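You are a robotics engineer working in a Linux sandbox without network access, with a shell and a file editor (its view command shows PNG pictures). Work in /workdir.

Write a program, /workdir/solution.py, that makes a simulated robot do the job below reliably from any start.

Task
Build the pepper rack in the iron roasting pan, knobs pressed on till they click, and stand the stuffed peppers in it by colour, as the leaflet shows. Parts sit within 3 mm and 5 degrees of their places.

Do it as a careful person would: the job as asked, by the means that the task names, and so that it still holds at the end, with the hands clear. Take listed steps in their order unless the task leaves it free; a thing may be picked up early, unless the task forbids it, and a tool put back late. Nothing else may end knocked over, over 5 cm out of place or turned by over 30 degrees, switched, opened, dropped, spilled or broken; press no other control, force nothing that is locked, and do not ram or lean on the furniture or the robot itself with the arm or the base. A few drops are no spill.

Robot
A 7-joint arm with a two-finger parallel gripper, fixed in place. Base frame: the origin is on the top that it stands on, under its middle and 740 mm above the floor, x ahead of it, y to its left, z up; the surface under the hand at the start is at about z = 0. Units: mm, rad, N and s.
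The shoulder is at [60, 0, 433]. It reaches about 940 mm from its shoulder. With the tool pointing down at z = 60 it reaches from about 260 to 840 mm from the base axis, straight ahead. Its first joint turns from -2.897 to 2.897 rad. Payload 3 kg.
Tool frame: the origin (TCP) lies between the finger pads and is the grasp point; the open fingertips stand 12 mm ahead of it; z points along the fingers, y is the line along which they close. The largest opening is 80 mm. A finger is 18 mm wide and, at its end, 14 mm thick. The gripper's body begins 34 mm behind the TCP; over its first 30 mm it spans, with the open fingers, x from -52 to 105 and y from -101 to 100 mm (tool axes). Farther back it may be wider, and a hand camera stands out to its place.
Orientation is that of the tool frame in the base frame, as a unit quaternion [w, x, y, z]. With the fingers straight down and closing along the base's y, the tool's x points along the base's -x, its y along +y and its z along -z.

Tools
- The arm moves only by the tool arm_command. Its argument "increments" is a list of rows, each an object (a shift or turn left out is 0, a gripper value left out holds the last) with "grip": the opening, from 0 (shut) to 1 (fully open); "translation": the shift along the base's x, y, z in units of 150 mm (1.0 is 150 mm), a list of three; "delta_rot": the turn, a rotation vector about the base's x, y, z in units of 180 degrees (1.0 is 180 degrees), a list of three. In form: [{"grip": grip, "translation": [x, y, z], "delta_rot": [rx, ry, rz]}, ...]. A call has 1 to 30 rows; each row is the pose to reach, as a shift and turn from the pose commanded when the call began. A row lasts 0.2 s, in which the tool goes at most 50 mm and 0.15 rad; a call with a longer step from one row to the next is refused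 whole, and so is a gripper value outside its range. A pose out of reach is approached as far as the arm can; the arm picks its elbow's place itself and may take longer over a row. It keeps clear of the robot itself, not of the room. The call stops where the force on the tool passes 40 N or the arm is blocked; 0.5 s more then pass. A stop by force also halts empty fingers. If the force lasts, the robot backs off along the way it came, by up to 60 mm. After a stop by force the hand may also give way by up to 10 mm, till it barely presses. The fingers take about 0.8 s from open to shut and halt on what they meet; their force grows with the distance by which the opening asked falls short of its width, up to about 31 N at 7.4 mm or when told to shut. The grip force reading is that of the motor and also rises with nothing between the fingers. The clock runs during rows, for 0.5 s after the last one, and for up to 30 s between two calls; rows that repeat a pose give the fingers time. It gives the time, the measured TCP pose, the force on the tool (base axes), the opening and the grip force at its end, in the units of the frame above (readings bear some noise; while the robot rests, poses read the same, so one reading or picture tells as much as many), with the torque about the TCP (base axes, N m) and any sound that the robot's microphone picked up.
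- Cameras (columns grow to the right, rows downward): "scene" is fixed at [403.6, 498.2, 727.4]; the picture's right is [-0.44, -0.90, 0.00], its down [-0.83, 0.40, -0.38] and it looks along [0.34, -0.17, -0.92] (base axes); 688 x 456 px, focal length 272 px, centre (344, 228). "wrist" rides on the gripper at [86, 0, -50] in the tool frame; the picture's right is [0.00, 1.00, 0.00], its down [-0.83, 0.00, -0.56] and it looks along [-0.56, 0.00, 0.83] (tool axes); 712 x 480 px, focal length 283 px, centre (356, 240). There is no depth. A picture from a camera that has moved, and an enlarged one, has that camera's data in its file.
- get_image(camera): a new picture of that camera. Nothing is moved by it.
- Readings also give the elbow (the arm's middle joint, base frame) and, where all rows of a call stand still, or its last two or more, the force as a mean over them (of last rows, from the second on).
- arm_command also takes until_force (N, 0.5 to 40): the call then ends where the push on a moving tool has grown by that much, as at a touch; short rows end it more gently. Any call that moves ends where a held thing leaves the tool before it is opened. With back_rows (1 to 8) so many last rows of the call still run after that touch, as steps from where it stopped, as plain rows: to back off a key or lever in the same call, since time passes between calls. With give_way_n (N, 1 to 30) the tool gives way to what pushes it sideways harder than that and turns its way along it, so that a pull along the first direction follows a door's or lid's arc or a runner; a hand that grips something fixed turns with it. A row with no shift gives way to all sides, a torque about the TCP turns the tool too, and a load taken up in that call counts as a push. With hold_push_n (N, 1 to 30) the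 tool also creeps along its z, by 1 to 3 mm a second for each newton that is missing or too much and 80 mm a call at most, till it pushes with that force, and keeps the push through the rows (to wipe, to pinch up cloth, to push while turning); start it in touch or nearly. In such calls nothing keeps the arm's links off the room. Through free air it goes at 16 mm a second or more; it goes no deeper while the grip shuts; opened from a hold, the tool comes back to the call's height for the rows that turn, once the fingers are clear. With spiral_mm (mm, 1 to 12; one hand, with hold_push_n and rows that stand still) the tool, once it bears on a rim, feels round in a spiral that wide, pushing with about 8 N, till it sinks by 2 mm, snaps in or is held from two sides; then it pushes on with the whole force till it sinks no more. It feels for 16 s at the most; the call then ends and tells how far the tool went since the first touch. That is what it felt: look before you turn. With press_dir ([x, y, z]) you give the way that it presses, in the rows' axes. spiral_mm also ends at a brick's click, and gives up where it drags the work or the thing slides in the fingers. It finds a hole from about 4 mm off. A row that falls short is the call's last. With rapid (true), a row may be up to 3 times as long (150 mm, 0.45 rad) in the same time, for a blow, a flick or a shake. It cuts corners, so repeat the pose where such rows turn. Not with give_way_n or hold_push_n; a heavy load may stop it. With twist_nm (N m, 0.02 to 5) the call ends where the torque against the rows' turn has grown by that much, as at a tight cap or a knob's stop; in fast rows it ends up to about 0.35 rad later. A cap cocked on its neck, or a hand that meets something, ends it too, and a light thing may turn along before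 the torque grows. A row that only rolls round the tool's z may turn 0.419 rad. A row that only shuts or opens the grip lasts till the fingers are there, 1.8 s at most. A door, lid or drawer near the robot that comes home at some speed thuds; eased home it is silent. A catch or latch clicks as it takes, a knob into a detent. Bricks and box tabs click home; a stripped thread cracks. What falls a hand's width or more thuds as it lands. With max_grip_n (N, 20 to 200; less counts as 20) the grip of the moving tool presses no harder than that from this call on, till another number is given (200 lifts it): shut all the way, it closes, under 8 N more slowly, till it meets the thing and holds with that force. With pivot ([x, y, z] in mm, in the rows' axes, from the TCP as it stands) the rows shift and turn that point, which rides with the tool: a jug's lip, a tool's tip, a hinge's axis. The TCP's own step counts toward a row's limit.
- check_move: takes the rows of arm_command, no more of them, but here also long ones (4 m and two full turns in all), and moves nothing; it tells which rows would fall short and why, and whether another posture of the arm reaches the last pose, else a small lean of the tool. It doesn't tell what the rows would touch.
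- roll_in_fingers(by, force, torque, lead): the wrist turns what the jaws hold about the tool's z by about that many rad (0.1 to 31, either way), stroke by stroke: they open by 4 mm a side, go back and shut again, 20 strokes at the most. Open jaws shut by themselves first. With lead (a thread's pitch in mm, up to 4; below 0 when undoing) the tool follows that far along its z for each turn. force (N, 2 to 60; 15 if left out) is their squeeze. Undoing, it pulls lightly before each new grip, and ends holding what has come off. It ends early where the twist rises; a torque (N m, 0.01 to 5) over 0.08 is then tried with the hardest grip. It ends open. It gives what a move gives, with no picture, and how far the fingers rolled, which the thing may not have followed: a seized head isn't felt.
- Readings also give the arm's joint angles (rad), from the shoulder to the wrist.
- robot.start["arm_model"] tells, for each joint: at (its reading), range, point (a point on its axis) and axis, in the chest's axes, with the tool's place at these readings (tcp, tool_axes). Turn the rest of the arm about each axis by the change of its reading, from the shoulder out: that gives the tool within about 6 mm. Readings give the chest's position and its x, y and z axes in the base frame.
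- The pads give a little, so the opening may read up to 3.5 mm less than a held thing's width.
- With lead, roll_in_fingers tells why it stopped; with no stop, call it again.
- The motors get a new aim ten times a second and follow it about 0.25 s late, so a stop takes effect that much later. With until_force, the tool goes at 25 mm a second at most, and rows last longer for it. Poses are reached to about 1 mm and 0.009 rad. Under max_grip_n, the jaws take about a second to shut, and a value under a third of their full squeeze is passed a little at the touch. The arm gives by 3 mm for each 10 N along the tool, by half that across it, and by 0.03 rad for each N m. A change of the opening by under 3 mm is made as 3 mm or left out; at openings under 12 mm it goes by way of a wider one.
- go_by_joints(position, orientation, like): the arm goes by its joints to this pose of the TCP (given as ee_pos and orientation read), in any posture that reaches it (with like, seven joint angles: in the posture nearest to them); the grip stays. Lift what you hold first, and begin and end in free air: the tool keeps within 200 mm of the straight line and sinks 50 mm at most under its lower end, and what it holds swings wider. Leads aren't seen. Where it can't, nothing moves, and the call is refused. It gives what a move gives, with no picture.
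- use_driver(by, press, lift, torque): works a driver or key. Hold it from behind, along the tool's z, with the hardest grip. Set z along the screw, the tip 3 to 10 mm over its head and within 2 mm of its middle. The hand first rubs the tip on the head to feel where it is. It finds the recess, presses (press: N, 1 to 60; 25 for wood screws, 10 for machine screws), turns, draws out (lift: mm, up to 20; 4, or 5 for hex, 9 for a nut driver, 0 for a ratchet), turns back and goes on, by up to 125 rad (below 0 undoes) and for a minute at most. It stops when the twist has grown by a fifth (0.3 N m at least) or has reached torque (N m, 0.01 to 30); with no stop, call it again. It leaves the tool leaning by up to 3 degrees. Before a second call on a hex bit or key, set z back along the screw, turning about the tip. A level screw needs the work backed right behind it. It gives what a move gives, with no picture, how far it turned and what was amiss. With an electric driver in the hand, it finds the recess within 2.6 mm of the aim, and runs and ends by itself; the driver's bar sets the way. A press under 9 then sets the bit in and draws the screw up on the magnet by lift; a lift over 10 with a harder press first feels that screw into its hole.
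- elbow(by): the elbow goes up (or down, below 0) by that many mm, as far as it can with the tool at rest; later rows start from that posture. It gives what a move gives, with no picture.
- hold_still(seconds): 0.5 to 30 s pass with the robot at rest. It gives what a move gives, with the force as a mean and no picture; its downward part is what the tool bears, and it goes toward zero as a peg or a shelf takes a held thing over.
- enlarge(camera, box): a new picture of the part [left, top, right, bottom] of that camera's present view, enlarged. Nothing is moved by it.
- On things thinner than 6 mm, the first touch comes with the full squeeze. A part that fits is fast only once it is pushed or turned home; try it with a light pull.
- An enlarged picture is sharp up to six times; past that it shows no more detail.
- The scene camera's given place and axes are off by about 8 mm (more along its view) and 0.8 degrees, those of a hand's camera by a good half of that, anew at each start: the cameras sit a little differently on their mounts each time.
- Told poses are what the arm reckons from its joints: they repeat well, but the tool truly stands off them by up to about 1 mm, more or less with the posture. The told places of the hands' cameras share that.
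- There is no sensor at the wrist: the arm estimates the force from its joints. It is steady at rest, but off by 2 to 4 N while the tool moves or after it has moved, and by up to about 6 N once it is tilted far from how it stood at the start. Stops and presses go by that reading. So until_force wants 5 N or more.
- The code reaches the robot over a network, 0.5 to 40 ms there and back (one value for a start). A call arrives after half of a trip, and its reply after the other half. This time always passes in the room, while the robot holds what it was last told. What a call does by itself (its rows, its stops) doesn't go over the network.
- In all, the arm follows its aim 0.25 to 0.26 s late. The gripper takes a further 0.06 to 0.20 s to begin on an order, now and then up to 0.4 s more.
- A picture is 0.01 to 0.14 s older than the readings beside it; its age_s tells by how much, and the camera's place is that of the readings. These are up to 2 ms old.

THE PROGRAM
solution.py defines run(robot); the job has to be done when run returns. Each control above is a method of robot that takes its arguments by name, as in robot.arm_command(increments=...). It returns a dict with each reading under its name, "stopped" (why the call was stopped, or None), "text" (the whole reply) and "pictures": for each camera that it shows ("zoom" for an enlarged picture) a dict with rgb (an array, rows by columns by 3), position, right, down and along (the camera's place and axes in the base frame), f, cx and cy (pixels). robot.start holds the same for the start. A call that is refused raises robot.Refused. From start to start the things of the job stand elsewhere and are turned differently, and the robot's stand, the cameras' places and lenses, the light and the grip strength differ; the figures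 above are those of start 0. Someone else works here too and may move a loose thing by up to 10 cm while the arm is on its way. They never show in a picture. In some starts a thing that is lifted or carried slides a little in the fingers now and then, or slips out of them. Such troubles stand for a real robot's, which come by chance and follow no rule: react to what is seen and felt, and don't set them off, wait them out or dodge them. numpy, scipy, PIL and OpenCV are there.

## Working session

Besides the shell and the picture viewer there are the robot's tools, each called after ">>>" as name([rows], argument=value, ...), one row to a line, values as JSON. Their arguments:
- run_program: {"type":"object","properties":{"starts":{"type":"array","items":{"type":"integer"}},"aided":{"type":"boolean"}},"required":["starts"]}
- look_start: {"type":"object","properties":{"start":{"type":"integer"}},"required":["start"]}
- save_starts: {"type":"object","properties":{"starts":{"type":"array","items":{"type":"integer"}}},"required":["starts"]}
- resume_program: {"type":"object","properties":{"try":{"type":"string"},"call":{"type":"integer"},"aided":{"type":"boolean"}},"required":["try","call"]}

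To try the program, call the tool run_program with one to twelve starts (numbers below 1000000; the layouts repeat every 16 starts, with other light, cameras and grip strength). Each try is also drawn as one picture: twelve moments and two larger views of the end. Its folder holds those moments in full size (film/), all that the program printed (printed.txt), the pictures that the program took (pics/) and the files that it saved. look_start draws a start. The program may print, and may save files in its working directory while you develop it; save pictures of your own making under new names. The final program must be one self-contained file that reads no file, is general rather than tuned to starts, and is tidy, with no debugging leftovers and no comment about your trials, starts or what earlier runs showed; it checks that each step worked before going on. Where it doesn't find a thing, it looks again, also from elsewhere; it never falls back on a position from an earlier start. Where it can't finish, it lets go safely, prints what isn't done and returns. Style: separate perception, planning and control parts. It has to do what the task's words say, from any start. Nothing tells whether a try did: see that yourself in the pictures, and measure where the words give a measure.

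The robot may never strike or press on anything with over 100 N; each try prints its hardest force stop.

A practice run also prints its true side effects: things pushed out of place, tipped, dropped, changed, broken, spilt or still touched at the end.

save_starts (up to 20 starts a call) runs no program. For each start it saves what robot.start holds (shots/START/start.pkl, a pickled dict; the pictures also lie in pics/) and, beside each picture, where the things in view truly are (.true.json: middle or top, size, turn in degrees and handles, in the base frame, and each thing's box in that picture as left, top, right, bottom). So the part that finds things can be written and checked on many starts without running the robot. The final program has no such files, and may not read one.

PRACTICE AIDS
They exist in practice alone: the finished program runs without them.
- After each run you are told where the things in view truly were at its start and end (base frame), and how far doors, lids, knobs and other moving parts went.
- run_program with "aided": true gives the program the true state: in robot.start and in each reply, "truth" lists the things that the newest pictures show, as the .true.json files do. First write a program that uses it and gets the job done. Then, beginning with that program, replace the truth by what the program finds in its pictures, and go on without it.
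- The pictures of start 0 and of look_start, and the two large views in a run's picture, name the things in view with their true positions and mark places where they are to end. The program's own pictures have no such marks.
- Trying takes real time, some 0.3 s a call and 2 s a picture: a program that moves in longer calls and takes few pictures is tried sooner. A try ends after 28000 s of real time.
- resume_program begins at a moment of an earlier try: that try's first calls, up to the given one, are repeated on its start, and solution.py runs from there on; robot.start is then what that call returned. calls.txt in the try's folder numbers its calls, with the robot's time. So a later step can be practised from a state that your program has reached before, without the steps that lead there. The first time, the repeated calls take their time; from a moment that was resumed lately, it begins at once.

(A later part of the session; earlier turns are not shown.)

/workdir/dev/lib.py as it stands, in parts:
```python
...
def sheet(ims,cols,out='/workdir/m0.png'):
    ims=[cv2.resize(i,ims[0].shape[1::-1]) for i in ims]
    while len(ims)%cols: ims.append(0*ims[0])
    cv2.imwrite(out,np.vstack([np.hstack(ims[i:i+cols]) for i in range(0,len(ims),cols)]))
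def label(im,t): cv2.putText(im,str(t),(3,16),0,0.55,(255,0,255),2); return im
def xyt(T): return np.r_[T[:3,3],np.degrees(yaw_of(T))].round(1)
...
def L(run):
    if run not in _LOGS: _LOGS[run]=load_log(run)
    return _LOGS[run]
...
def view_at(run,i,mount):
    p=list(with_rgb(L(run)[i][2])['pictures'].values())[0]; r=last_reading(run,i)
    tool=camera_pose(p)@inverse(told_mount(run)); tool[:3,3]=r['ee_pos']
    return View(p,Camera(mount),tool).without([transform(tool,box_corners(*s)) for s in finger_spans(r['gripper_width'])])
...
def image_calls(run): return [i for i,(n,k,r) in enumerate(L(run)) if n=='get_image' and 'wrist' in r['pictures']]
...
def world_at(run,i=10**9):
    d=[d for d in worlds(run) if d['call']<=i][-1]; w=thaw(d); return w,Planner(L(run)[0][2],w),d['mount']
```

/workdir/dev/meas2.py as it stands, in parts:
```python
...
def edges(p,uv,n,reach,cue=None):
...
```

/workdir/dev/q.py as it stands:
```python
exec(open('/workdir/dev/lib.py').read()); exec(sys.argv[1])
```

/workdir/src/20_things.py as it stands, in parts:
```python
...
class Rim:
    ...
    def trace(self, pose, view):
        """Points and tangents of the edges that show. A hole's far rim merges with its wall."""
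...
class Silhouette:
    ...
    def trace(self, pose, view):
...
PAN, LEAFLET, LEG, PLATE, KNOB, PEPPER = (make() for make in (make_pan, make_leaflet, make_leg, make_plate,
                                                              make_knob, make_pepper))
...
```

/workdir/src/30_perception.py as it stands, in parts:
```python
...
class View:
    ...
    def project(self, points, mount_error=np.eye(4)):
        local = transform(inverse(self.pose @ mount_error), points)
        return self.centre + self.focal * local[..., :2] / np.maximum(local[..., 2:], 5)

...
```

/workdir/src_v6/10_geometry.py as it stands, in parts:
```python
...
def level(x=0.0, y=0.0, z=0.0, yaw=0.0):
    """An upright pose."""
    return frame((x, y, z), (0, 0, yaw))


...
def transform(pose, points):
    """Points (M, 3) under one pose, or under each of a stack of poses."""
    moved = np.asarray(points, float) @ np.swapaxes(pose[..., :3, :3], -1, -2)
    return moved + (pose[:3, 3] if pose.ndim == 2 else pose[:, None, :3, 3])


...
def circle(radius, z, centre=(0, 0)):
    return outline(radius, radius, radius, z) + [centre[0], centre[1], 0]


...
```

>>> run_program(starts=[155,158,159,161,162,163,165,167], aided=true)

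```text
start 155: the program ran to its end; ended at 411 s after 2014 calls; force stops 0; side effects: none; picture: runs/028_start155/film.png
truly, at the start (base frame, mm): iron roasting pan middle [304.0, 201.0, 10.0], turned -166.0 degrees; rack leg middle [236.0, -25.0, 38.0], turned -90.0 degrees; rack leg middle [236.0, -95.0, 38.0], turned -90.0 degrees; holed plate middle [386.0, -130.0, 29.0], turned -90.0 degrees; stuffed pepper middle [230.0, 549.0, 40.0], turned -90.0 degrees; stuffed pepper middle [286.0, 493.0, 40.0], turned -90.0 degrees; stuffed pepper middle [286.0, 381.0, 40.0], turned -90.0 degrees; stuffed pepper middle [342.0, 437.0, 40.0], turned -90.0 degrees; stuffed pepper middle [230.0, 493.0, 40.0], turned -90.0 degrees; stuffed pepper middle [230.0, 381.0, 40.0], turned -90.0 degrees; stuffed pepper middle [342.0, 549.0, 40.0], turned -90.0 degrees; stuffed pepper middle [286.0, 437.0, 40.0], turned -90.0 degrees; stuffed pepper middle [230.0, 437.0, 40.0], turned -90.0 degrees; stuffed pepper middle [286.0, 549.0, 40.0], turned -90.0 degrees; stuffed pepper middle [342.0, 381.0, 40.0], turned -90.0 degrees; wooden knob middle [236.0, -165.0, 24.0], turned 90.0 degrees
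truly, at the end (base frame, mm): iron roasting pan middle [304.0, 201.0, 10.0], turned -166.0 degrees; rack leg middle [236.0, -25.0, 38.0], turned -90.0 degrees; rack leg middle [405.0, 226.0, 24.0], turned 14.0 degrees; holed plate middle [386.0, -130.0, 29.0], turned -90.0 degrees; stuffed pepper middle [230.0, 549.0, 40.0], turned -90.0 degrees; stuffed pepper middle [286.0, 493.0, 40.0], turned -90.0 degrees; stuffed pepper middle [286.0, 381.0, 40.0], turned -90.0 degrees; stuffed pepper middle [342.0, 437.0, 40.0], turned -90.0 degrees; stuffed pepper middle [230.0, 493.0, 40.0], turned -90.0 degrees; stuffed pepper middle [230.0, 381.0, 40.0], turned -90.0 degrees; stuffed pepper middle [342.0, 549.0, 40.0], turned -90.0 degrees; stuffed pepper middle [286.0, 437.0, 40.0], turned -90.0 degrees; stuffed pepper middle [230.0, 437.0, 40.0], turned -90.0 degrees; stuffed pepper middle [286.0, 549.0, 40.0], turned -90.0 degrees; stuffed pepper middle [342.0, 381.0, 40.0], turned -90.0 degrees; wooden knob middle [236.0, -165.0, 24.0], turned 90.0 degrees
cpu 207 calls 2015 s not found again.|[1425] Setback: the pan was not found again.|[1571] Setback: the pan was not found again.|[1717] Setback: the pan was not found again.|[1863] Setback: the pan was not found again.|[2009] Setback: the pan was not found again.|[2009] Giving up: too many attempts brought no progress.

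start 158: the program ran to its end; ended at 580 s after 451 calls; force stops 0; side effects: none; picture: runs/028_start158/film.png
truly, at the start (base frame, mm): iron roasting pan middle [281.0, -91.0, 10.0], turned -130.0 degrees; rack leg middle [114.0, -220.0, 38.0], turned -135.0 degrees; rack leg middle [64.0, -269.0, 38.0], turned -135.0 degrees; holed plate middle [146.0, -400.0, 29.0], turned -135.0 degrees; stuffed pepper middle [516.0, 190.0, 40.0], turned -135.0 degrees; stuffed pepper middle [516.0, 111.0, 40.0], turned -135.0 degrees; stuffed pepper middle [436.0, 32.0, 40.0], turned -135.0 degrees; stuffed pepper middle [515.0, 32.0, 40.0], turned -135.0 degrees; stuffed pepper middle [476.0, 151.0, 40.0], turned -135.0 degrees; stuffed pepper middle [397.0, 71.0, 40.0], turned -135.0 degrees; stuffed pepper middle [595.0, 111.0, 40.0], turned -135.0 degrees; stuffed pepper middle [476.0, 71.0, 40.0], turned -135.0 degrees; stuffed pepper middle [436.0, 111.0, 40.0], turned -135.0 degrees; stuffed pepper middle [555.0, 150.0, 40.0], turned -135.0 degrees; stuffed pepper middle [476.0, -8.0, 40.0], turned -135.0 degrees; wooden knob middle [15.0, -319.0, 24.0], turned 45.0 degrees
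truly, at the end (base frame, mm): iron roasting pan middle [281.0, -91.0, 10.0], turned -130.0 degrees; rack leg middle [207.0, -178.0, 35.0], turned 50.0 degrees; rack leg middle [354.0, -4.0, 35.0], turned -130.0 degrees; holed plate middle [280.0, -91.0, 52.0], turned -130.0 degrees; stuffed pepper middle [516.0, 190.0, 40.0], turned -135.0 degrees; stuffed pepper middle [516.0, 111.0, 40.0], turned -135.0 degrees; stuffed pepper middle [436.0, 32.0, 40.0], turned -135.0 degrees; stuffed pepper middle [515.0, 32.0, 40.0], turned -135.0 degrees; stuffed pepper middle [476.0, 151.0, 40.0], turned -135.0 degrees; stuffed pepper middle [397.0, 71.0, 40.0], turned -135.0 degrees; stuffed pepper middle [595.0, 111.0, 40.0], turned -135.0 degrees; stuffed pepper middle [476.0, 71.0, 40.0], turned -135.0 degrees; stuffed pepper middle [436.0, 111.0, 40.0], turned -135.0 degrees; stuffed pepper middle [555.0, 150.0, 40.0], turned -135.0 degrees; stuffed pepper middle [476.0, -8.0, 40.0], turned -135.0 degrees; wooden knob middle [207.0, -178.0, 64.0], turned 95.0 degrees
cpu 107 calls 452 [99] Setback: dropped on purpose.|[178] Setback: the fingers did not get hold of the leg.|[326] Setback: dropped on purpose.|[450] Setback: test is built.

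start 159: the program ran to its end; ended at 447 s after 375 calls; force stops 0; side effects: none; picture: runs/028_start159/film.png
truly, at the start (base frame, mm): iron roasting pan middle [264.0, 178.0, 10.0], turned -89.0 degrees; rack leg middle [215.0, -27.0, 38.0], turned -89.0 degrees; rack leg middle [216.0, -97.0, 38.0], turned -89.0 degrees; holed plate middle [366.0, -129.0, 29.0], turned -89.0 degrees; stuffed pepper middle [230.0, 549.0, 40.0], turned -90.0 degrees; stuffed pepper middle [286.0, 493.0, 40.0], turned -90.0 degrees; stuffed pepper middle [286.0, 381.0, 40.0], turned -90.0 degrees; stuffed pepper middle [342.0, 437.0, 40.0], turned -90.0 degrees; stuffed pepper middle [230.0, 493.0, 40.0], turned -90.0 degrees; stuffed pepper middle [230.0, 381.0, 40.0], turned -90.0 degrees; stuffed pepper middle [342.0, 549.0, 40.0], turned -90.0 degrees; stuffed pepper middle [286.0, 437.0, 40.0], turned -90.0 degrees; stuffed pepper middle [230.0, 437.0, 40.0], turned -90.0 degrees; stuffed pepper middle [286.0, 549.0, 40.0], turned -90.0 degrees; stuffed pepper middle [342.0, 381.0, 40.0], turned -90.0 degrees; wooden knob middle [245.0, -170.0, 24.0], turned 1.0 degrees
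truly, at the end (base frame, mm): iron roasting pan middle [264.0, 178.0, 10.0], turned -89.0 degrees; rack leg middle [263.0, 292.0, 35.0], turned -89.0 degrees; holed plate middle [265.0, 178.0, 52.0], turned -89.0 degrees; stuffed pepper middle [230.0, 549.0, 40.0], turned -90.0 degrees; stuffed pepper middle [286.0, 493.0, 40.0], turned -90.0 degrees; stuffed pepper middle [286.0, 381.0, 40.0], turned -90.0 degrees; stuffed pepper middle [342.0, 437.0, 40.0], turned -90.0 degrees; stuffed pepper middle [230.0, 493.0, 40.0], turned -90.0 degrees; stuffed pepper middle [230.0, 381.0, 40.0], turned -90.0 degrees; stuffed pepper middle [342.0, 549.0, 40.0], turned -90.0 degrees; stuffed pepper middle [286.0, 437.0, 40.0], turned -90.0 degrees; stuffed pepper middle [230.0, 437.0, 40.0], turned -90.0 degrees; stuffed pepper middle [286.0, 549.0, 40.0], turned -90.0 degrees; stuffed pepper middle [342.0, 381.0, 40.0], turned -90.0 degrees; wooden knob middle [263.0, 293.0, 64.0], turned -167.0 degrees; pepper filling block middle [286.0, 465.0, 18.0], turned -90.0 degrees
cpu 77 calls 376 [64] Setback: a move ended early: stopped in row 4: the held thing lef|[144] Setback: dropped on purpose.|[255] Setback: dropped on purpose.|[374] Setback: test is built.

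start 161: the program ran to its end; ended at 540 s after 400 calls; force stops 0; side effects: none; picture: runs/028_start161/film.png
truly, at the start (base frame, mm): iron roasting pan middle [278.0, -95.0, 10.0], turned -137.0 degrees; rack leg middle [114.0, -220.0, 38.0], turned -135.0 degrees; rack leg middle [64.0, -269.0, 38.0], turned -135.0 degrees; holed plate middle [146.0, -400.0, 29.0], turned -135.0 degrees; stuffed pepper middle [515.0, 190.0, 40.0], turned -135.0 degrees; stuffed pepper middle [515.0, 111.0, 40.0], turned -135.0 degrees; stuffed pepper middle [436.0, 32.0, 40.0], turned -135.0 degrees; stuffed pepper middle [515.0, 32.0, 40.0], turned -135.0 degrees; stuffed pepper middle [476.0, 151.0, 40.0], turned -135.0 degrees; stuffed pepper middle [397.0, 71.0, 40.0], turned -135.0 degrees; stuffed pepper middle [595.0, 111.0, 40.0], turned -135.0 degrees; stuffed pepper middle [476.0, 71.0, 40.0], turned -135.0 degrees; stuffed pepper middle [436.0, 111.0, 40.0], turned -135.0 degrees; stuffed pepper middle [555.0, 151.0, 40.0], turned -135.0 degrees; stuffed pepper middle [476.0, -8.0, 40.0], turned -135.0 degrees; wooden knob middle [28.0, -337.0, 24.0], turned 25.0 degrees
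truly, at the end (base frame, mm): iron roasting pan middle [278.0, -95.0, 10.0], turned -137.0 degrees; rack leg middle [196.0, -173.0, 35.0], turned -137.0 degrees; holed plate middle [279.0, -95.0, 52.0], turned -137.0 degrees; stuffed pepper middle [515.0, 190.0, 40.0], turned -135.0 degrees; stuffed pepper middle [515.0, 111.0, 40.0], turned -135.0 degrees; stuffed pepper middle [436.0, 32.0, 40.0], turned -135.0 degrees; stuffed pepper middle [515.0, 32.0, 40.0], turned -135.0 degrees; stuffed pepper middle [476.0, 151.0, 40.0], turned -135.0 degrees; stuffed pepper middle [397.0, 71.0, 40.0], turned -135.0 degrees; stuffed pepper middle [595.0, 111.0, 40.0], turned -135.0 degrees; stuffed pepper middle [476.0, 71.0, 40.0], turned -135.0 degrees; stuffed pepper middle [436.0, 111.0, 40.0], turned -135.0 degrees; stuffed pepper middle [555.0, 151.0, 40.0], turned -135.0 degrees; stuffed pepper middle [476.0, -8.0, 40.0], turned -135.0 degrees; wooden knob middle [363.0, -17.0, 64.0], turned 114.0 degrees; wooden knob middle [196.0, -173.0, 64.0], turned -143.0 degrees
cpu 84 calls 401 [109] Setback: dropped on purpose.|[312] Setback: dropped on purpose.|[399] Setback: test is built.

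start 162: the program ran to its end; ended at 935 s after 697 calls; force stops 0; side effects: none; picture: runs/028_start162/film.png
truly, at the start (base frame, mm): iron roasting pan middle [396.0, 0.0, 10.0], turned -141.0 degrees; rack leg middle [217.0, -113.0, 38.0], turned -138.0 degrees; rack leg middle [165.0, -160.0, 38.0], turned -138.0 degrees; holed plate middle [239.0, -295.0, 29.0], turned -138.0 degrees; stuffed pepper middle [622.0, 296.0, 40.0], turned -135.0 degrees; stuffed pepper middle [622.0, 217.0, 40.0], turned -135.0 degrees; stuffed pepper middle [542.0, 138.0, 40.0], turned -135.0 degrees; stuffed pepper middle [622.0, 138.0, 40.0], turned -135.0 degrees; stuffed pepper middle [582.0, 257.0, 40.0], turned -135.0 degrees; stuffed pepper middle [503.0, 177.0, 40.0], turned -135.0 degrees; stuffed pepper middle [701.0, 217.0, 40.0], turned -135.0 degrees; stuffed pepper middle [582.0, 177.0, 40.0], turned -135.0 degrees; stuffed pepper middle [542.0, 217.0, 40.0], turned -135.0 degrees; stuffed pepper middle [661.0, 257.0, 40.0], turned -135.0 degrees; stuffed pepper middle [582.0, 98.0, 40.0], turned -135.0 degrees; wooden knob middle [105.0, -225.0, 24.0], turned -76.0 degrees
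truly, at the end (base frame, mm): iron roasting pan middle [397.0, 0.0, 10.0], turned -141.0 degrees; rack leg middle [309.0, -72.0, 35.0], turned 39.0 degrees; holed plate middle [397.0, 0.0, 52.0], turned -141.0 degrees; stuffed pepper middle [622.0, 296.0, 40.0], turned -135.0 degrees; stuffed pepper middle [622.0, 217.0, 40.0], turned -135.0 degrees; stuffed pepper middle [542.0, 138.0, 40.0], turned -135.0 degrees; stuffed pepper middle [622.0, 138.0, 40.0], turned -135.0 degrees; stuffed pepper middle [582.0, 257.0, 40.0], turned -135.0 degrees; stuffed pepper middle [503.0, 177.0, 40.0], turned -135.0 degrees; stuffed pepper middle [701.0, 217.0, 40.0], turned -135.0 degrees; stuffed pepper middle [582.0, 177.0, 40.0], turned -135.0 degrees; stuffed pepper middle [542.0, 217.0, 40.0], turned -135.0 degrees; stuffed pepper middle [661.0, 257.0, 40.0], turned -135.0 degrees; stuffed pepper middle [582.0, 98.0, 40.0], turned -135.0 degrees; wooden knob middle [486.0, 72.0, 64.0], turned -178.0 degrees; wooden knob middle [309.0, -72.0, 64.0], turned -134.0 degrees
cpu 173 calls 698 [220] Setback: no way was found to move a leg.|[253] Setback: no way was found to move a leg.|[304] Setback: a move ended early: out of reach, approached as far as |[309] Setback: the hand could not rise: out of reach, approached as fa|[643] Setback: dropped on purpose.|[696] Setback: test is built.

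start 163: the program ran to its end; ended at 1230 s after 1062 calls; force stops 0; side effects: none; picture: runs/028_start163/film.png
truly, at the start (base frame, mm): iron roasting pan middle [373.0, -78.0, 10.0], turned 135.0 degrees; rack leg middle [136.0, -172.0, 38.0], turned -135.0 degrees; rack leg middle [86.0, -222.0, 38.0], turned -135.0 degrees; holed plate middle [167.0, -353.0, 29.0], turned -135.0 degrees; stuffed pepper middle [551.0, 225.0, 40.0], turned -135.0 degrees; stuffed pepper middle [551.0, 146.0, 40.0], turned -135.0 degrees; stuffed pepper middle [472.0, 67.0, 40.0], turned -135.0 degrees; stuffed pepper middle [551.0, 67.0, 40.0], turned -135.0 degrees; stuffed pepper middle [511.0, 186.0, 40.0], turned -135.0 degrees; stuffed pepper middle [432.0, 107.0, 40.0], turned -135.0 degrees; stuffed pepper middle [630.0, 146.0, 40.0], turned -135.0 degrees; stuffed pepper middle [511.0, 107.0, 40.0], turned -135.0 degrees; stuffed pepper middle [472.0, 146.0, 40.0], turned -135.0 degrees; stuffed pepper middle [590.0, 186.0, 40.0], turned -135.0 degrees; stuffed pepper middle [511.0, 27.0, 40.0], turned -135.0 degrees; wooden knob middle [37.0, -271.0, 24.0], turned 45.0 degrees
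truly, at the end (base frame, mm): iron roasting pan middle [374.0, -80.0, 10.0], turned 135.0 degrees; rack leg middle [304.0, -10.0, 35.0], turned 134.0 degrees; holed plate middle [167.0, -354.0, 29.0], turned -135.0 degrees; stuffed pepper middle [630.0, 146.0, 40.0], turned -135.0 degrees; wooden knob middle [37.0, -271.0, 24.0], turned 45.0 degrees; wooden knob middle [-12.0, -320.0, 24.0], turned 45.0 degrees; ribbed parts board middle [122.0, -306.0, 11.0], turned -135.0 degrees; rack leaflet middle [495.0, -315.0, 133.0], turned -134.0 degrees
cpu 104 calls 1063 ack: the plate did not go home.|[942] Setback: the plate did not go home.|[953] Setback: the plate did not go home.|[991] Setback: the plate did not go home.|[1033] Setback: the plate did not go home.|[1040] Setback: the plate did not go home.|[1060] Giving up: too many attempts brought no progress.

start 165: the program ran to its end; ended at 784 s after 584 calls; force stops 0; side effects: none; picture: runs/028_start165/film.png
truly, at the start (base frame, mm): iron roasting pan middle [283.0, 73.0, 10.0], turned -89.0 degrees; rack leg middle [236.0, -125.0, 38.0], turned -90.0 degrees; rack leg middle [236.0, -195.0, 38.0], turned -90.0 degrees; holed plate middle [386.0, -230.0, 29.0], turned -90.0 degrees; stuffed pepper middle [230.0, 449.0, 40.0], turned -90.0 degrees; stuffed pepper middle [286.0, 393.0, 40.0], turned -90.0 degrees; stuffed pepper middle [286.0, 281.0, 40.0], turned -90.0 degrees; stuffed pepper middle [342.0, 337.0, 40.0], turned -90.0 degrees; stuffed pepper middle [230.0, 393.0, 40.0], turned -90.0 degrees; stuffed pepper middle [230.0, 281.0, 40.0], turned -90.0 degrees; stuffed pepper middle [342.0, 449.0, 40.0], turned -90.0 degrees; stuffed pepper middle [286.0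, 337.0, 40.0], turned -90.0 degrees; stuffed pepper middle [230.0, 337.0, 40.0], turned -90.0 degrees; stuffed pepper middle [286.0, 449.0, 40.0], turned -90.0 degrees; stuffed pepper middle [342.0, 281.0, 40.0], turned -90.0 degrees; wooden knob middle [236.0, -265.0, 24.0], turned 90.0 degrees
truly, at the end (base frame, mm): iron roasting pan middle [284.0, 72.0, 10.0], turned -89.0 degrees; rack leg middle [285.0, -42.0, 35.0], turned -89.0 degrees; rack leg middle [282.0, 186.0, 35.0], turned 91.0 degrees; holed plate middle [283.0, 72.0, 52.0], turned -90.0 degrees; stuffed pepper middle [230.0, 449.0, 40.0], turned -90.0 degrees; stuffed pepper middle [286.0, 393.0, 40.0], turned -90.0 degrees; stuffed pepper middle [286.0, 281.0, 40.0], turned -90.0 degrees; stuffed pepper middle [342.0, 337.0, 40.0], turned -90.0 degrees; stuffed pepper middle [230.0, 393.0, 40.0], turned -90.0 degrees; stuffed pepper middle [230.0, 281.0, 40.0], turned -90.0 degrees; stuffed pepper middle [342.0, 449.0, 40.0], turned -90.0 degrees; stuffed pepper middle [286.0, 337.0, 40.0], turned -90.0 degrees; stuffed pepper middle [230.0, 337.0, 40.0], turned -90.0 degrees; stuffed pepper middle [286.0, 449.0, 40.0], turned -90.0 degrees; stuffed pepper middle [342.0, 281.0, 40.0], turned -90.0 degrees; wooden knob middle [285.0, -42.0, 64.0], turned 142.0 degrees
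cpu 159 calls 585 [70] Setback: dropped on purpose.|[219] Setback: the leg did not go home.|[324] Setback: the leg did not go home.|[398] Setback: dropped on purpose.|[583] Setback: test is built.

start 167: the program ran to its end; ended at 384 s after 312 calls; force stops 0; side effects: none; picture: runs/028_start167/film.png
truly, at the start (base frame, mm): iron roasting pan middle [325.0, -58.0, 10.0], turned -136.0 degrees; rack leg middle [149.0, -185.0, 38.0], turned -135.0 degrees; rack leg middle [100.0, -234.0, 38.0], turned -135.0 degrees; holed plate middle [181.0, -365.0, 29.0], turned -135.0 degrees; stuffed pepper middle [551.0, 225.0, 40.0], turned -135.0 degrees; stuffed pepper middle [551.0, 146.0, 40.0], turned -135.0 degrees; stuffed pepper middle [472.0, 67.0, 40.0], turned -135.0 degrees; stuffed pepper middle [551.0, 67.0, 40.0], turned -135.0 degrees; stuffed pepper middle [511.0, 186.0, 40.0], turned -135.0 degrees; stuffed pepper middle [432.0, 107.0, 40.0], turned -135.0 degrees; stuffed pepper middle [630.0, 146.0, 40.0], turned -135.0 degrees; stuffed pepper middle [511.0, 107.0, 40.0], turned -135.0 degrees; stuffed pepper middle [472.0, 146.0, 40.0], turned -135.0 degrees; stuffed pepper middle [590.0, 186.0, 40.0], turned -135.0 degrees; stuffed pepper middle [511.0, 27.0, 40.0], turned -135.0 degrees; wooden knob middle [50.0, -284.0, 24.0], turned 45.0 degrees
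truly, at the end (base frame, mm): iron roasting pan middle [326.0, -58.0, 10.0], turned -136.0 degrees; rack leg middle [244.0, -138.0, 35.0], turned -136.0 degrees; holed plate middle [326.0, -59.0, 52.0], turned -136.0 degrees; stuffed pepper middle [551.0, 225.0, 40.0], turned -135.0 degrees; stuffed pepper middle [551.0, 146.0, 40.0], turned -135.0 degrees; stuffed pepper middle [472.0, 67.0, 40.0], turned -135.0 degrees; stuffed pepper middle [551.0, 67.0, 40.0], turned -135.0 degrees; stuffed pepper middle [511.0, 186.0, 40.0], turned -135.0 degrees; stuffed pepper middle [432.0, 107.0, 40.0], turned -135.0 degrees; stuffed pepper middle [630.0, 146.0, 40.0], turned -135.0 degrees; stuffed pepper middle [472.0, 146.0, 40.0], turned -135.0 degrees; stuffed pepper middle [590.0, 186.0, 40.0], turned -135.0 degrees; stuffed pepper middle [511.0, 27.0, 40.0], turned -135.0 degrees; wooden knob middle [244.0, -138.0, 64.0], turned 89.0 degrees; wooden knob middle [409.0, 21.0, 64.0], turned 151.0 degrees; pepper filling block middle [531.0, 126.0, 18.0], turned -135.0 degrees
cpu 70 calls 313 [106] Setback: dropped on purpose.|[247] Setback: dropped on purpose.|[311] Setback: test is built.
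```

```bash
cd /workdir && cut -c1-170 runs/028_start155/out.txt | sed -n '22,30p'; OMP_NUM_THREADS=1 python dev/q.py "
lg=L('028_start155')
for i in range(107,135):
    n,k,r=lg[i]
    if n in('arm_command','go_by_joints') and 'refused' not in r: print(i,n,len(k.get('increments',[])),r.get('ee_pos'),np.round(r.get('joint angles'),2),np.degrees(polar(pose_of(r))[[0,3,4,5]]).round(),r.get('stopped'))
    elif n!='check_move': print(i,n,r.get('refused'),k if n=='go_by_joints' else '')
"; echo; grep -v " see \|^.*find " runs/028_start163/out.txt | cut -c1-170 | head -50
```

```text
[98]  see knob sup 0.98 clear 0.86 doubt 0.13 [0.1, -0.1] 0.0
[103] TAKE leg 14.0 [28.0, 0.0, 17.0] [-104.0, -0.0] [11.5, -38.0, 20.0] phi-45 slantFalse to [405, 225, 24] az-166 tilt90 167.3
[112]  hand leg sup 0.90 doubt 0.14 [0.1, -0.2, -0.1] [-0.0, 0.4, 0.0]
[113]  pan pan 1 1.00/19.43/11 1.00/19.43/11 NO
[257] Setback: the pan was not found again.
[403] Setback: the pan was not found again.
[549] Setback: the pan was not found again.
[695] Setback: the pan was not found again.
[841] Setback: the pan was not found again.
107 arm_command 1 [273.9, -116.1, 32.4] [-0.53  0.62  0.12  2.67  1.67  0.2  -2.1 ] [-28.  28.   0.  17.] None
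108 arm_command 4 [273.6, -116.2, 50.0] [-0.53  0.54  0.13  2.72  1.58  0.2  -2.  ] [-29.  28.   0.  17.] None
109 arm_command 3 [273.3, -116.4, 102.5] [-0.47  0.29  0.07  2.88  1.26  0.26 -1.66] [-29.  28.   0.  17.] None
111 arm_command 12 [424.0, 190.8, 105.5] [ 0.05  0.76  0.6   2.11  2.29 -0.54 -0.52] [  28. -104.   -0.   -0.] None
112 get_image None 
113 enlarge None 
122 go_by_joints it found no way there; nothing moved {'position': [317.7954726008204, 134.9477091980947, 105.1277871976209], 'orientation': [np.float64(-0.0018551362964558018), np.float64(0.6174349475961711), np.float64(0.7866193410442394), np.float64(-0.0008100934275235575)], 'like': [0.47185534402114737, 0.33423456520489947, 0.00646893132196341, 2.9626880683589936, -0.003835774470153017, -0.15222938196954472, 1.812811584605317]}
131 go_by_joints it found no way there; nothing moved {'position': [317.7954726008204, 134.9477091980947, 105.1277871976209], 'orientation': [np.float64(-0.0018551362964558018), np.float64(0.6174349475961711), np.float64(0.7866193410442394), np.float64(-0.0008100934275235575)], 'like': [0.47185534402114737, 0.33423456520489947, 0.00646893132196341, 2.9626880683589936, -0.003835774470153017, -0.15222938196954472, 1.812811584605317]}

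[49]  pan pan 3 0.76/0.11/207 0.77/0.11/206 0.77/0.11/206 kept
[59] TAKE leg 5.0 [-22.0, -30.0, -0.0] [6.0, -30.0] [0.0, 0.0, 56.0]  87.9
[67] DROP leg 0 of 13 [86.0, -223.0, 134.0]
[69] Setback: dropped on purpose.
[81]  pan pan 3 0.77/0.11/191 0.77/0.11/191 0.77/0.11/191 kept
[100]  refit leg sup 0.61 clear 0.77 doubt 0.71 ev 16 [95, -131, 36] az129 tilt4 3
[109]  refit leg sup 0.93 clear 0.91 doubt 0.12 ev 233 [88, -233, 49] az0 tilt0 3
[113] TAKE leg 4.8 [-22.0, -30.0, -0.0] [6.0, -30.0] [0.0, 0.0, 56.0]  145.2
[125]  hand leg sup 0.78 doubt 0.10 [-0.0, -0.4, 0.1] [-0.0, 0.0, -0.2]
[126]  pan pan 1 0.87/0.94/56 0.87/0.95/56 NO
[135]  pan pan 3 0.74/0.13/163 0.75/0.13/164 0.74/0.13/164 kept
[139]  seated [0.5, 0.2, -0.1] [] True
[151]  refit leg sup 0.86 clear 0.89 doubt 0.18 ev 231 [443, -148, 36] az0 tilt0 3
[156] TAKE leg 3.1 [21.0, -42.0, 0.0] [41.0, -42.0] [0.0, 0.0, 43.0]  193.0
[169]  hand leg sup 0.67 doubt 0.23 [-0.0, 0.0, -1.0] [0.0, 0.0, -0.1]
[170]  pan pan 1 0.80/0.26/46 0.84/0.19/48 kept
[175] Setback: the leg did not go home.
[178]  hand leg sup 0.74 doubt 0.25 [0.0, 0.0, -0.9] [-0.0, -0.0, 0.0]
[179]  pan pan 1 0.78/0.28/42 0.82/0.22/45 kept
[183] Setback: the leg did not go home.
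[186]  hand leg sup 0.69 doubt 0.24 [0.0, 0.0, -0.7] [-0.0, -0.0, 0.2]
[187]  pan pan 1 0.67/0.23/36 0.66/0.25/36 kept
[191]  seated [1.0, -0.5, -0.7] [] False
[203]  refit leg sup 0.90 clear 0.92 doubt 0.20 ev 228 [329, -33, 34] az0 tilt0 3
[207] TAKE leg 3.1 [51.0, -42.0, 0.0] [41.0, -42.0] [0.0, 0.0, 35.0]  263.5
[218]  hand leg sup 0.64 doubt 0.27 [0.0, 0.2, -0.0] [0.0, 0.0, -0.1]
[219]  pan pan 1 0.84/0.32/47 0.84/0.22/48 kept
[224] Setback: the leg did not go home.
[227]  hand leg sup 0.66 doubt 0.24 [-0.0, 0.3, -0.2] [-0.0, 0.0, -0.0]
[228]  pan pan 1 0.83/0.18/46 0.88/0.15/48 kept
[234] Setback: the leg did not go home.
[237]  hand leg sup 0.63 doubt 0.24 [-0.0, 0.2, -0.1] [0.0, -0.0, -0.1]
[238]  pan pan 1 0.58/0.32/26 0.61/0.20/27 NO
[247]  pan pan 3 0.73/0.21/146 0.73/0.21/147 0.76/0.13/172 kept
[253]  seated [0.4, 0.0, -0.7] [] False
[265]  refit leg sup 0.85 clear 0.92 doubt 0.18 ev 211 [328, -33, 34] az0 tilt0 3
[269] TAKE leg 3.1 [52.0, -42.0, 0.0] [41.0, -42.0] [0.0, 0.0, 35.0]  343.1
[280]  hand leg sup 0.70 doubt 0.28 [-0.0, 1.2, -0.2] [-0.0, 0.0, -0.3]
[281]  pan pan 1 0.75/0.23/42 0.78/0.23/43 kept
[286] Setback: the leg did not go home.
[289]  hand leg sup 0.61 doubt 0.30 [-0.0, 1.2, 0.5] [0.0, -0.0, -0.3]
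[290]  pan pan 1 0.76/0.23/43 0.82/0.28/45 kept
[296] Setback: the leg did not go home.
[299]  hand leg sup 0.58 doubt 0.25 [0.0, 1.2, 1.4] [-0.0, -0.0, -0.4]
[300]  pan pan 1 0.69/0.20/36 0.71/0.18/36 kept
[304]  seated [0.4, -0.4, 0.3] [] False
[316]  refit leg sup 0.90 clear 0.92 doubt 0.16 ev 231 [328, -33, 34] az0 tilt0 3
[320] TAKE leg 3.1 [52.0, -42.0, 0.0] [41.0, -42.0] [0.0, 0.0, 35.0]  408.4
[331]  hand leg sup 0.68 doubt 0.25 [0.0, 1.0, -1.2] [-0.0, 0.0, -0.0]
[332]  pan pan 1 0.77/0.27/44 0.77/0.26/44 kept
```

```bash
cd /workdir && head -8 runs/028_start163/out.txt | cut -c1-260; sed -n 1,18p dev/lib.py | cut -c1-200; sed -n 64,70p dev/lib.py; cat > /tmp/q4.py <<'E'
exec(open('/workdir/dev/lib.py').read())
run='028_start163'
w,pl,m=world_at(run,60); print(xyt(w.pan.pose), xyt(w.leaflet.pose))
lg=L(run); idx=[i for i in image_calls(run) if i<50]; print(idx)
ims=[]
for i in idx[-4:-1]+idx[:8]:
    v=view_at(run,i,m)
    im=v.rgb.copy()
    for T,c in ((w.pan.pose,(255,0,255)),(level(373,-78,0,np.radians(135)),(0,255,0))):
        p,_=PAN.edges[0].trace(T,v)
        for u in v.project(transform(T,p)): cv2.circle(im,tuple(int(x) for x in np.clip(u,-1e4,1e4)),1,c,-1)
    ims.append(label(im,i))
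sheet(ims[:6],2)
E
OMP_NUM_THREADS=1 python /tmp/q4.py
```

```text
[16] find pan 1 of 1 ['[363, -68, 0]'] | [(0.64, 0.87, 375, -78), (0.43, 0.63, 568, 136), (0.75, 0.82, 363, -68), (0.64, 0.65, 383, -87)]
[16] find plate 1 of 1 ['[168, -353, 22]'] | [(0.99, 0.95, 168, -353), (0.78, 0.73, 133, -388), (0.76, 0.64, 203, -317), (0.66, 0.72, 155, -305)]
[16] find leaflet 1 of 1 ['[426, -247, 0]'] | [(0.78, 0.74, 426, -247), (0.78, 0.74, 426, -247), (0.78, 0.74, 426, -247), (0.2, 0.57, 507, -100)]
[39]  see plate sup 0.99 clear 0.97 doubt 0.22 [-0.9, -0.5] -0.1
[39] find leg 2 of 2 ['[136, -173, 8]', '[86, -222, 8]'] | [(0.95, 0.91, 136, -173), (0.91, 0.87, 86, -222), (0.81, 0.7, 95, -132), (0.6, 0.64, 112, -149), (0.64, 0.64, 98, -235)]
[39] find knob 2 of 2 ['[36, -272, 8]', '[-13, -321, 8]'] | [(0.98, 0.84, 36, -272), (1.0, 0.77, -13, -321)]
[49]  pan pan 3 0.76/0.11/207 0.77/0.11/206 0.77/0.11/206 kept
[49] find pepper 11 of 11 ['g[433, 106, 5]', 'g[512, 106, 5]', 'r[551, 67, 5]', 'g[512, 186, 5]', 'r[551, 146, 5]', 'r[472, 67, 5]', 'r[552, 225, 5]', 'y[511, 27, 5]', 'g[630, 146, 5]', 'y[472, 146, 5]', 'y[592, 186, 5]'] | [(1.0, 0.96, 433, 106), (1.0, 0.94, 
import glob,pickle,json,os,time,sys
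import numpy as np
for _f in sorted(glob.glob('/workdir/src/*.py')): exec(compile(open(_f).read(),_f,'exec'))
np.set_printoptions(suppress=True,linewidth=200,precision=2)
def draw(view,items,size=None):
    im=view.rgb[:,:,::-1].copy(); im[view.mask==0]=(im[view.mask==0]*0.6+[60,0,60]).astype(np.uint8)
    for edges,pose in items:
        for e in edges:
            P,_=e.trace(pose,view)
            for u in view.project(transform(pose,P)):
                if abs(u).max()<3000: cv2.circle(im,tuple((u*16).astype(int).tolist()),12,(255,255,0),-1,cv2.LINE_AA,4)
    return im if size is None else cv2.resize(im,size,interpolation=cv2.INTER_AREA)
def sheet(ims,cols,out='/workdir/m0.png'):
    ims=[cv2.resize(i,ims[0].shape[1::-1]) for i in ims]
    while len(ims)%cols: ims.append(0*ims[0])
    cv2.imwrite(out,np.vstack([np.hstack(ims[i:i+cols]) for i in range(0,len(ims),cols)]))
def label(im,t): cv2.putText(im,str(t),(3,16),0,0.55,(255,0,255),2); return im
def xyt(T): return np.r_[T[:3,3],np.degrees(yaw_of(T))].round(1)
def told_mount(run):
    s=L(run)[0][2]; tool=frame(s['ee_pos'],Rotation.from_matrix(np.transpose(s['arm_model']['tool_axes'])).as_rotvec())
    return inverse(tool)@camera_pose(s['pictures']['wrist'])
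def view_at(run,i,mount):
    p=list(with_rgb(L(run)[i][2])['pictures'].values())[0]; r=last_reading(run,i)
    tool=camera_pose(p)@inverse(told_mount(run)); tool[:3,3]=r['ee_pos']
    return View(p,Camera(mount),tool).without([transform(tool,box_corners(*s)) for s in finger_spans(r['gripper_width'])])
[362.6 -67.8   0.  -45.4] [ 426.5 -246.6    0.  -134.4]
[2, 4, 6, 8, 10, 12, 14, 16, 27, 30, 33, 36, 39, 43, 46, 49]
```

View /workdir/m0.png

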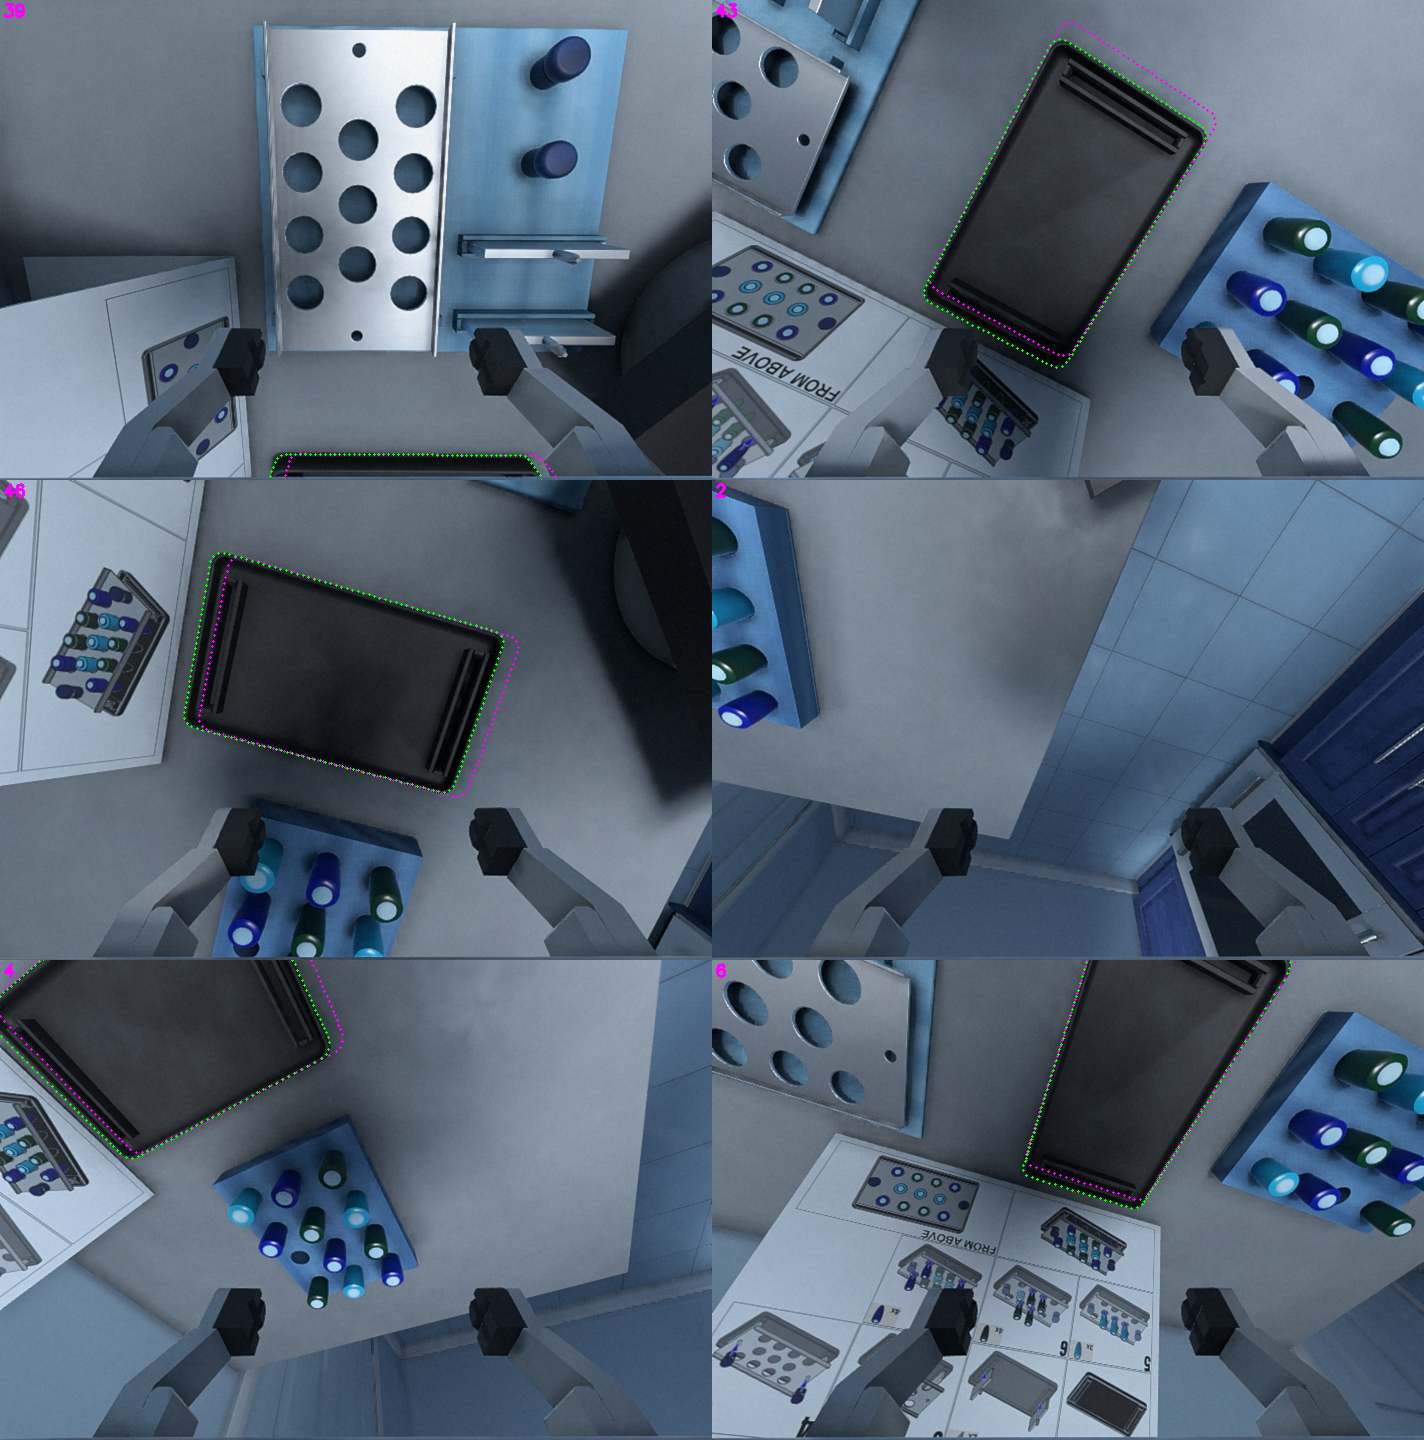

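```bash
cd /workdir && echo "first 3-view pan look per run:"; for f in runs/02[3-8]*/out.txt; do grep -m1 " pan pan 3" $f | awk '{print $5}' ; done | sort | tr '\n' ' '; echo; echo "all multi-view looks not updated:"; grep " pan p[a-z]* [2-9] " runs/02[3-8]*/out.txt | grep -v start163 | grep "kept\|NO" | cut -c6-130 | head -30; echo; grep -h "find pan" runs/02[3-8]*/out.txt | cut -c20-150 | sed 's/.*| //' | cut -c1-100 | sort | head -14
```

```text
first 3-view pan look per run:
0.49/0.12/58 0.58/0.10/124 0.70/0.14/180 0.71/0.15/183 0.75/0.13/211 0.76/0.11/207 0.77/0.11/206 0.85/0.09/263 0.96/0.09/317 0.97/0.09/319 0.98/0.09/327 0.98/0.09/327 0.99/0.11/333 1.00/0.08/334 1.00/0.08/335 1.00/0.08/335 1.00/0.08/336 1.00/0.08/336 1.00/0.08/336 1.00/0.08/336 1.00/0.08/336 1.00/0.08/336 1.00/0.08/336 1.00/0.08/336 1.00/0.08/336 1.00/0.08/336 1.00/0.08/336 1.00/0.09/333 1.00/0.09/334 1.00/0.10/336 1.00/0.12/335 1.00/0.12/336 
all multi-view looks not updated:

[(0.64, 0.87, 375, -78), (0.43, 0.63, 568, 136), (0.75, 0.82, 363, -68), (0.64, 0.65, 383, -87)]
[(0.74, 0.83, 287, -91), (0.62, 0.55, 302, -69), (0.54, 0.59, 209, -96), (0.52, 0.53, 240, -136)]
[(0.77, 0.75, 542, 148), (0.75, 0.63, 557, 150), (0.5, 0.5, 601, 190), (0.66, 0.28, 579, 166)]
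[(0.81, 0.51, 384, -90), (0.31, 0.56, 383, -11), (0.61, 0.51, 355, -61), (0.41, 0.42, 434, -39)]
[(0.81, 0.7, 555, 145), (0.59, 0.71, -19, -570), (0.61, 0.52, 536, 128), (0.38, 0.15, 775, -91)]
[(0.82, 0.94, 279, -95), (0.55, 0.57, 311, -67), (0.59, 0.55, 230, -141), (0.4, 0.07, 102, -194)]
[(0.83, 0.73, 541, 153), (0.61, 0.65, -14, -569), (0.65, 0.51, 525, 136), (0.71, 0.52, 575, 185)]
[(0.87, 0.88, 491, -107), (0.61, 0.59, 781, -270), (0.48, 0.51, 436, -49), (0.57, 0.34, 532, -149)]
[(0.88, 0.8, 491, -109), (0.58, 0.47, 849, -310), (0.67, 0.27, 472, -89), (0.5, 0.4, 528, -149)]
[(0.88, 0.85, 526, 136), (0.62, 0.67, -16, -567), (0.39, 0.58, 759, 346), (0.66, 0.49, 510, 114)]
[(0.89, 0.96, 265, 176), (0.52, 0.3, 291, 510), (0.58, 0.66, 264, 220), (0.62, 0.56, 218, 121)]
[(0.91, 0.87, 302, 200), (0.52, 0.38, 303, 495), (0.59, 0.57, 229, 180), (0.35, 0.53, 301, 531)]
[(0.91, 0.87, 302, 201), (0.44, 0.35, 292, 502), (0.45, 0.55, 284, 541), (0.35, 0.46, 319, -630)]
[(0.91, 0.89, 540, 135), (0.64, 0.64, 518, 116), (0.54, 0.65, 3, -568), (0.5, 0.46, 592, 170)]
```

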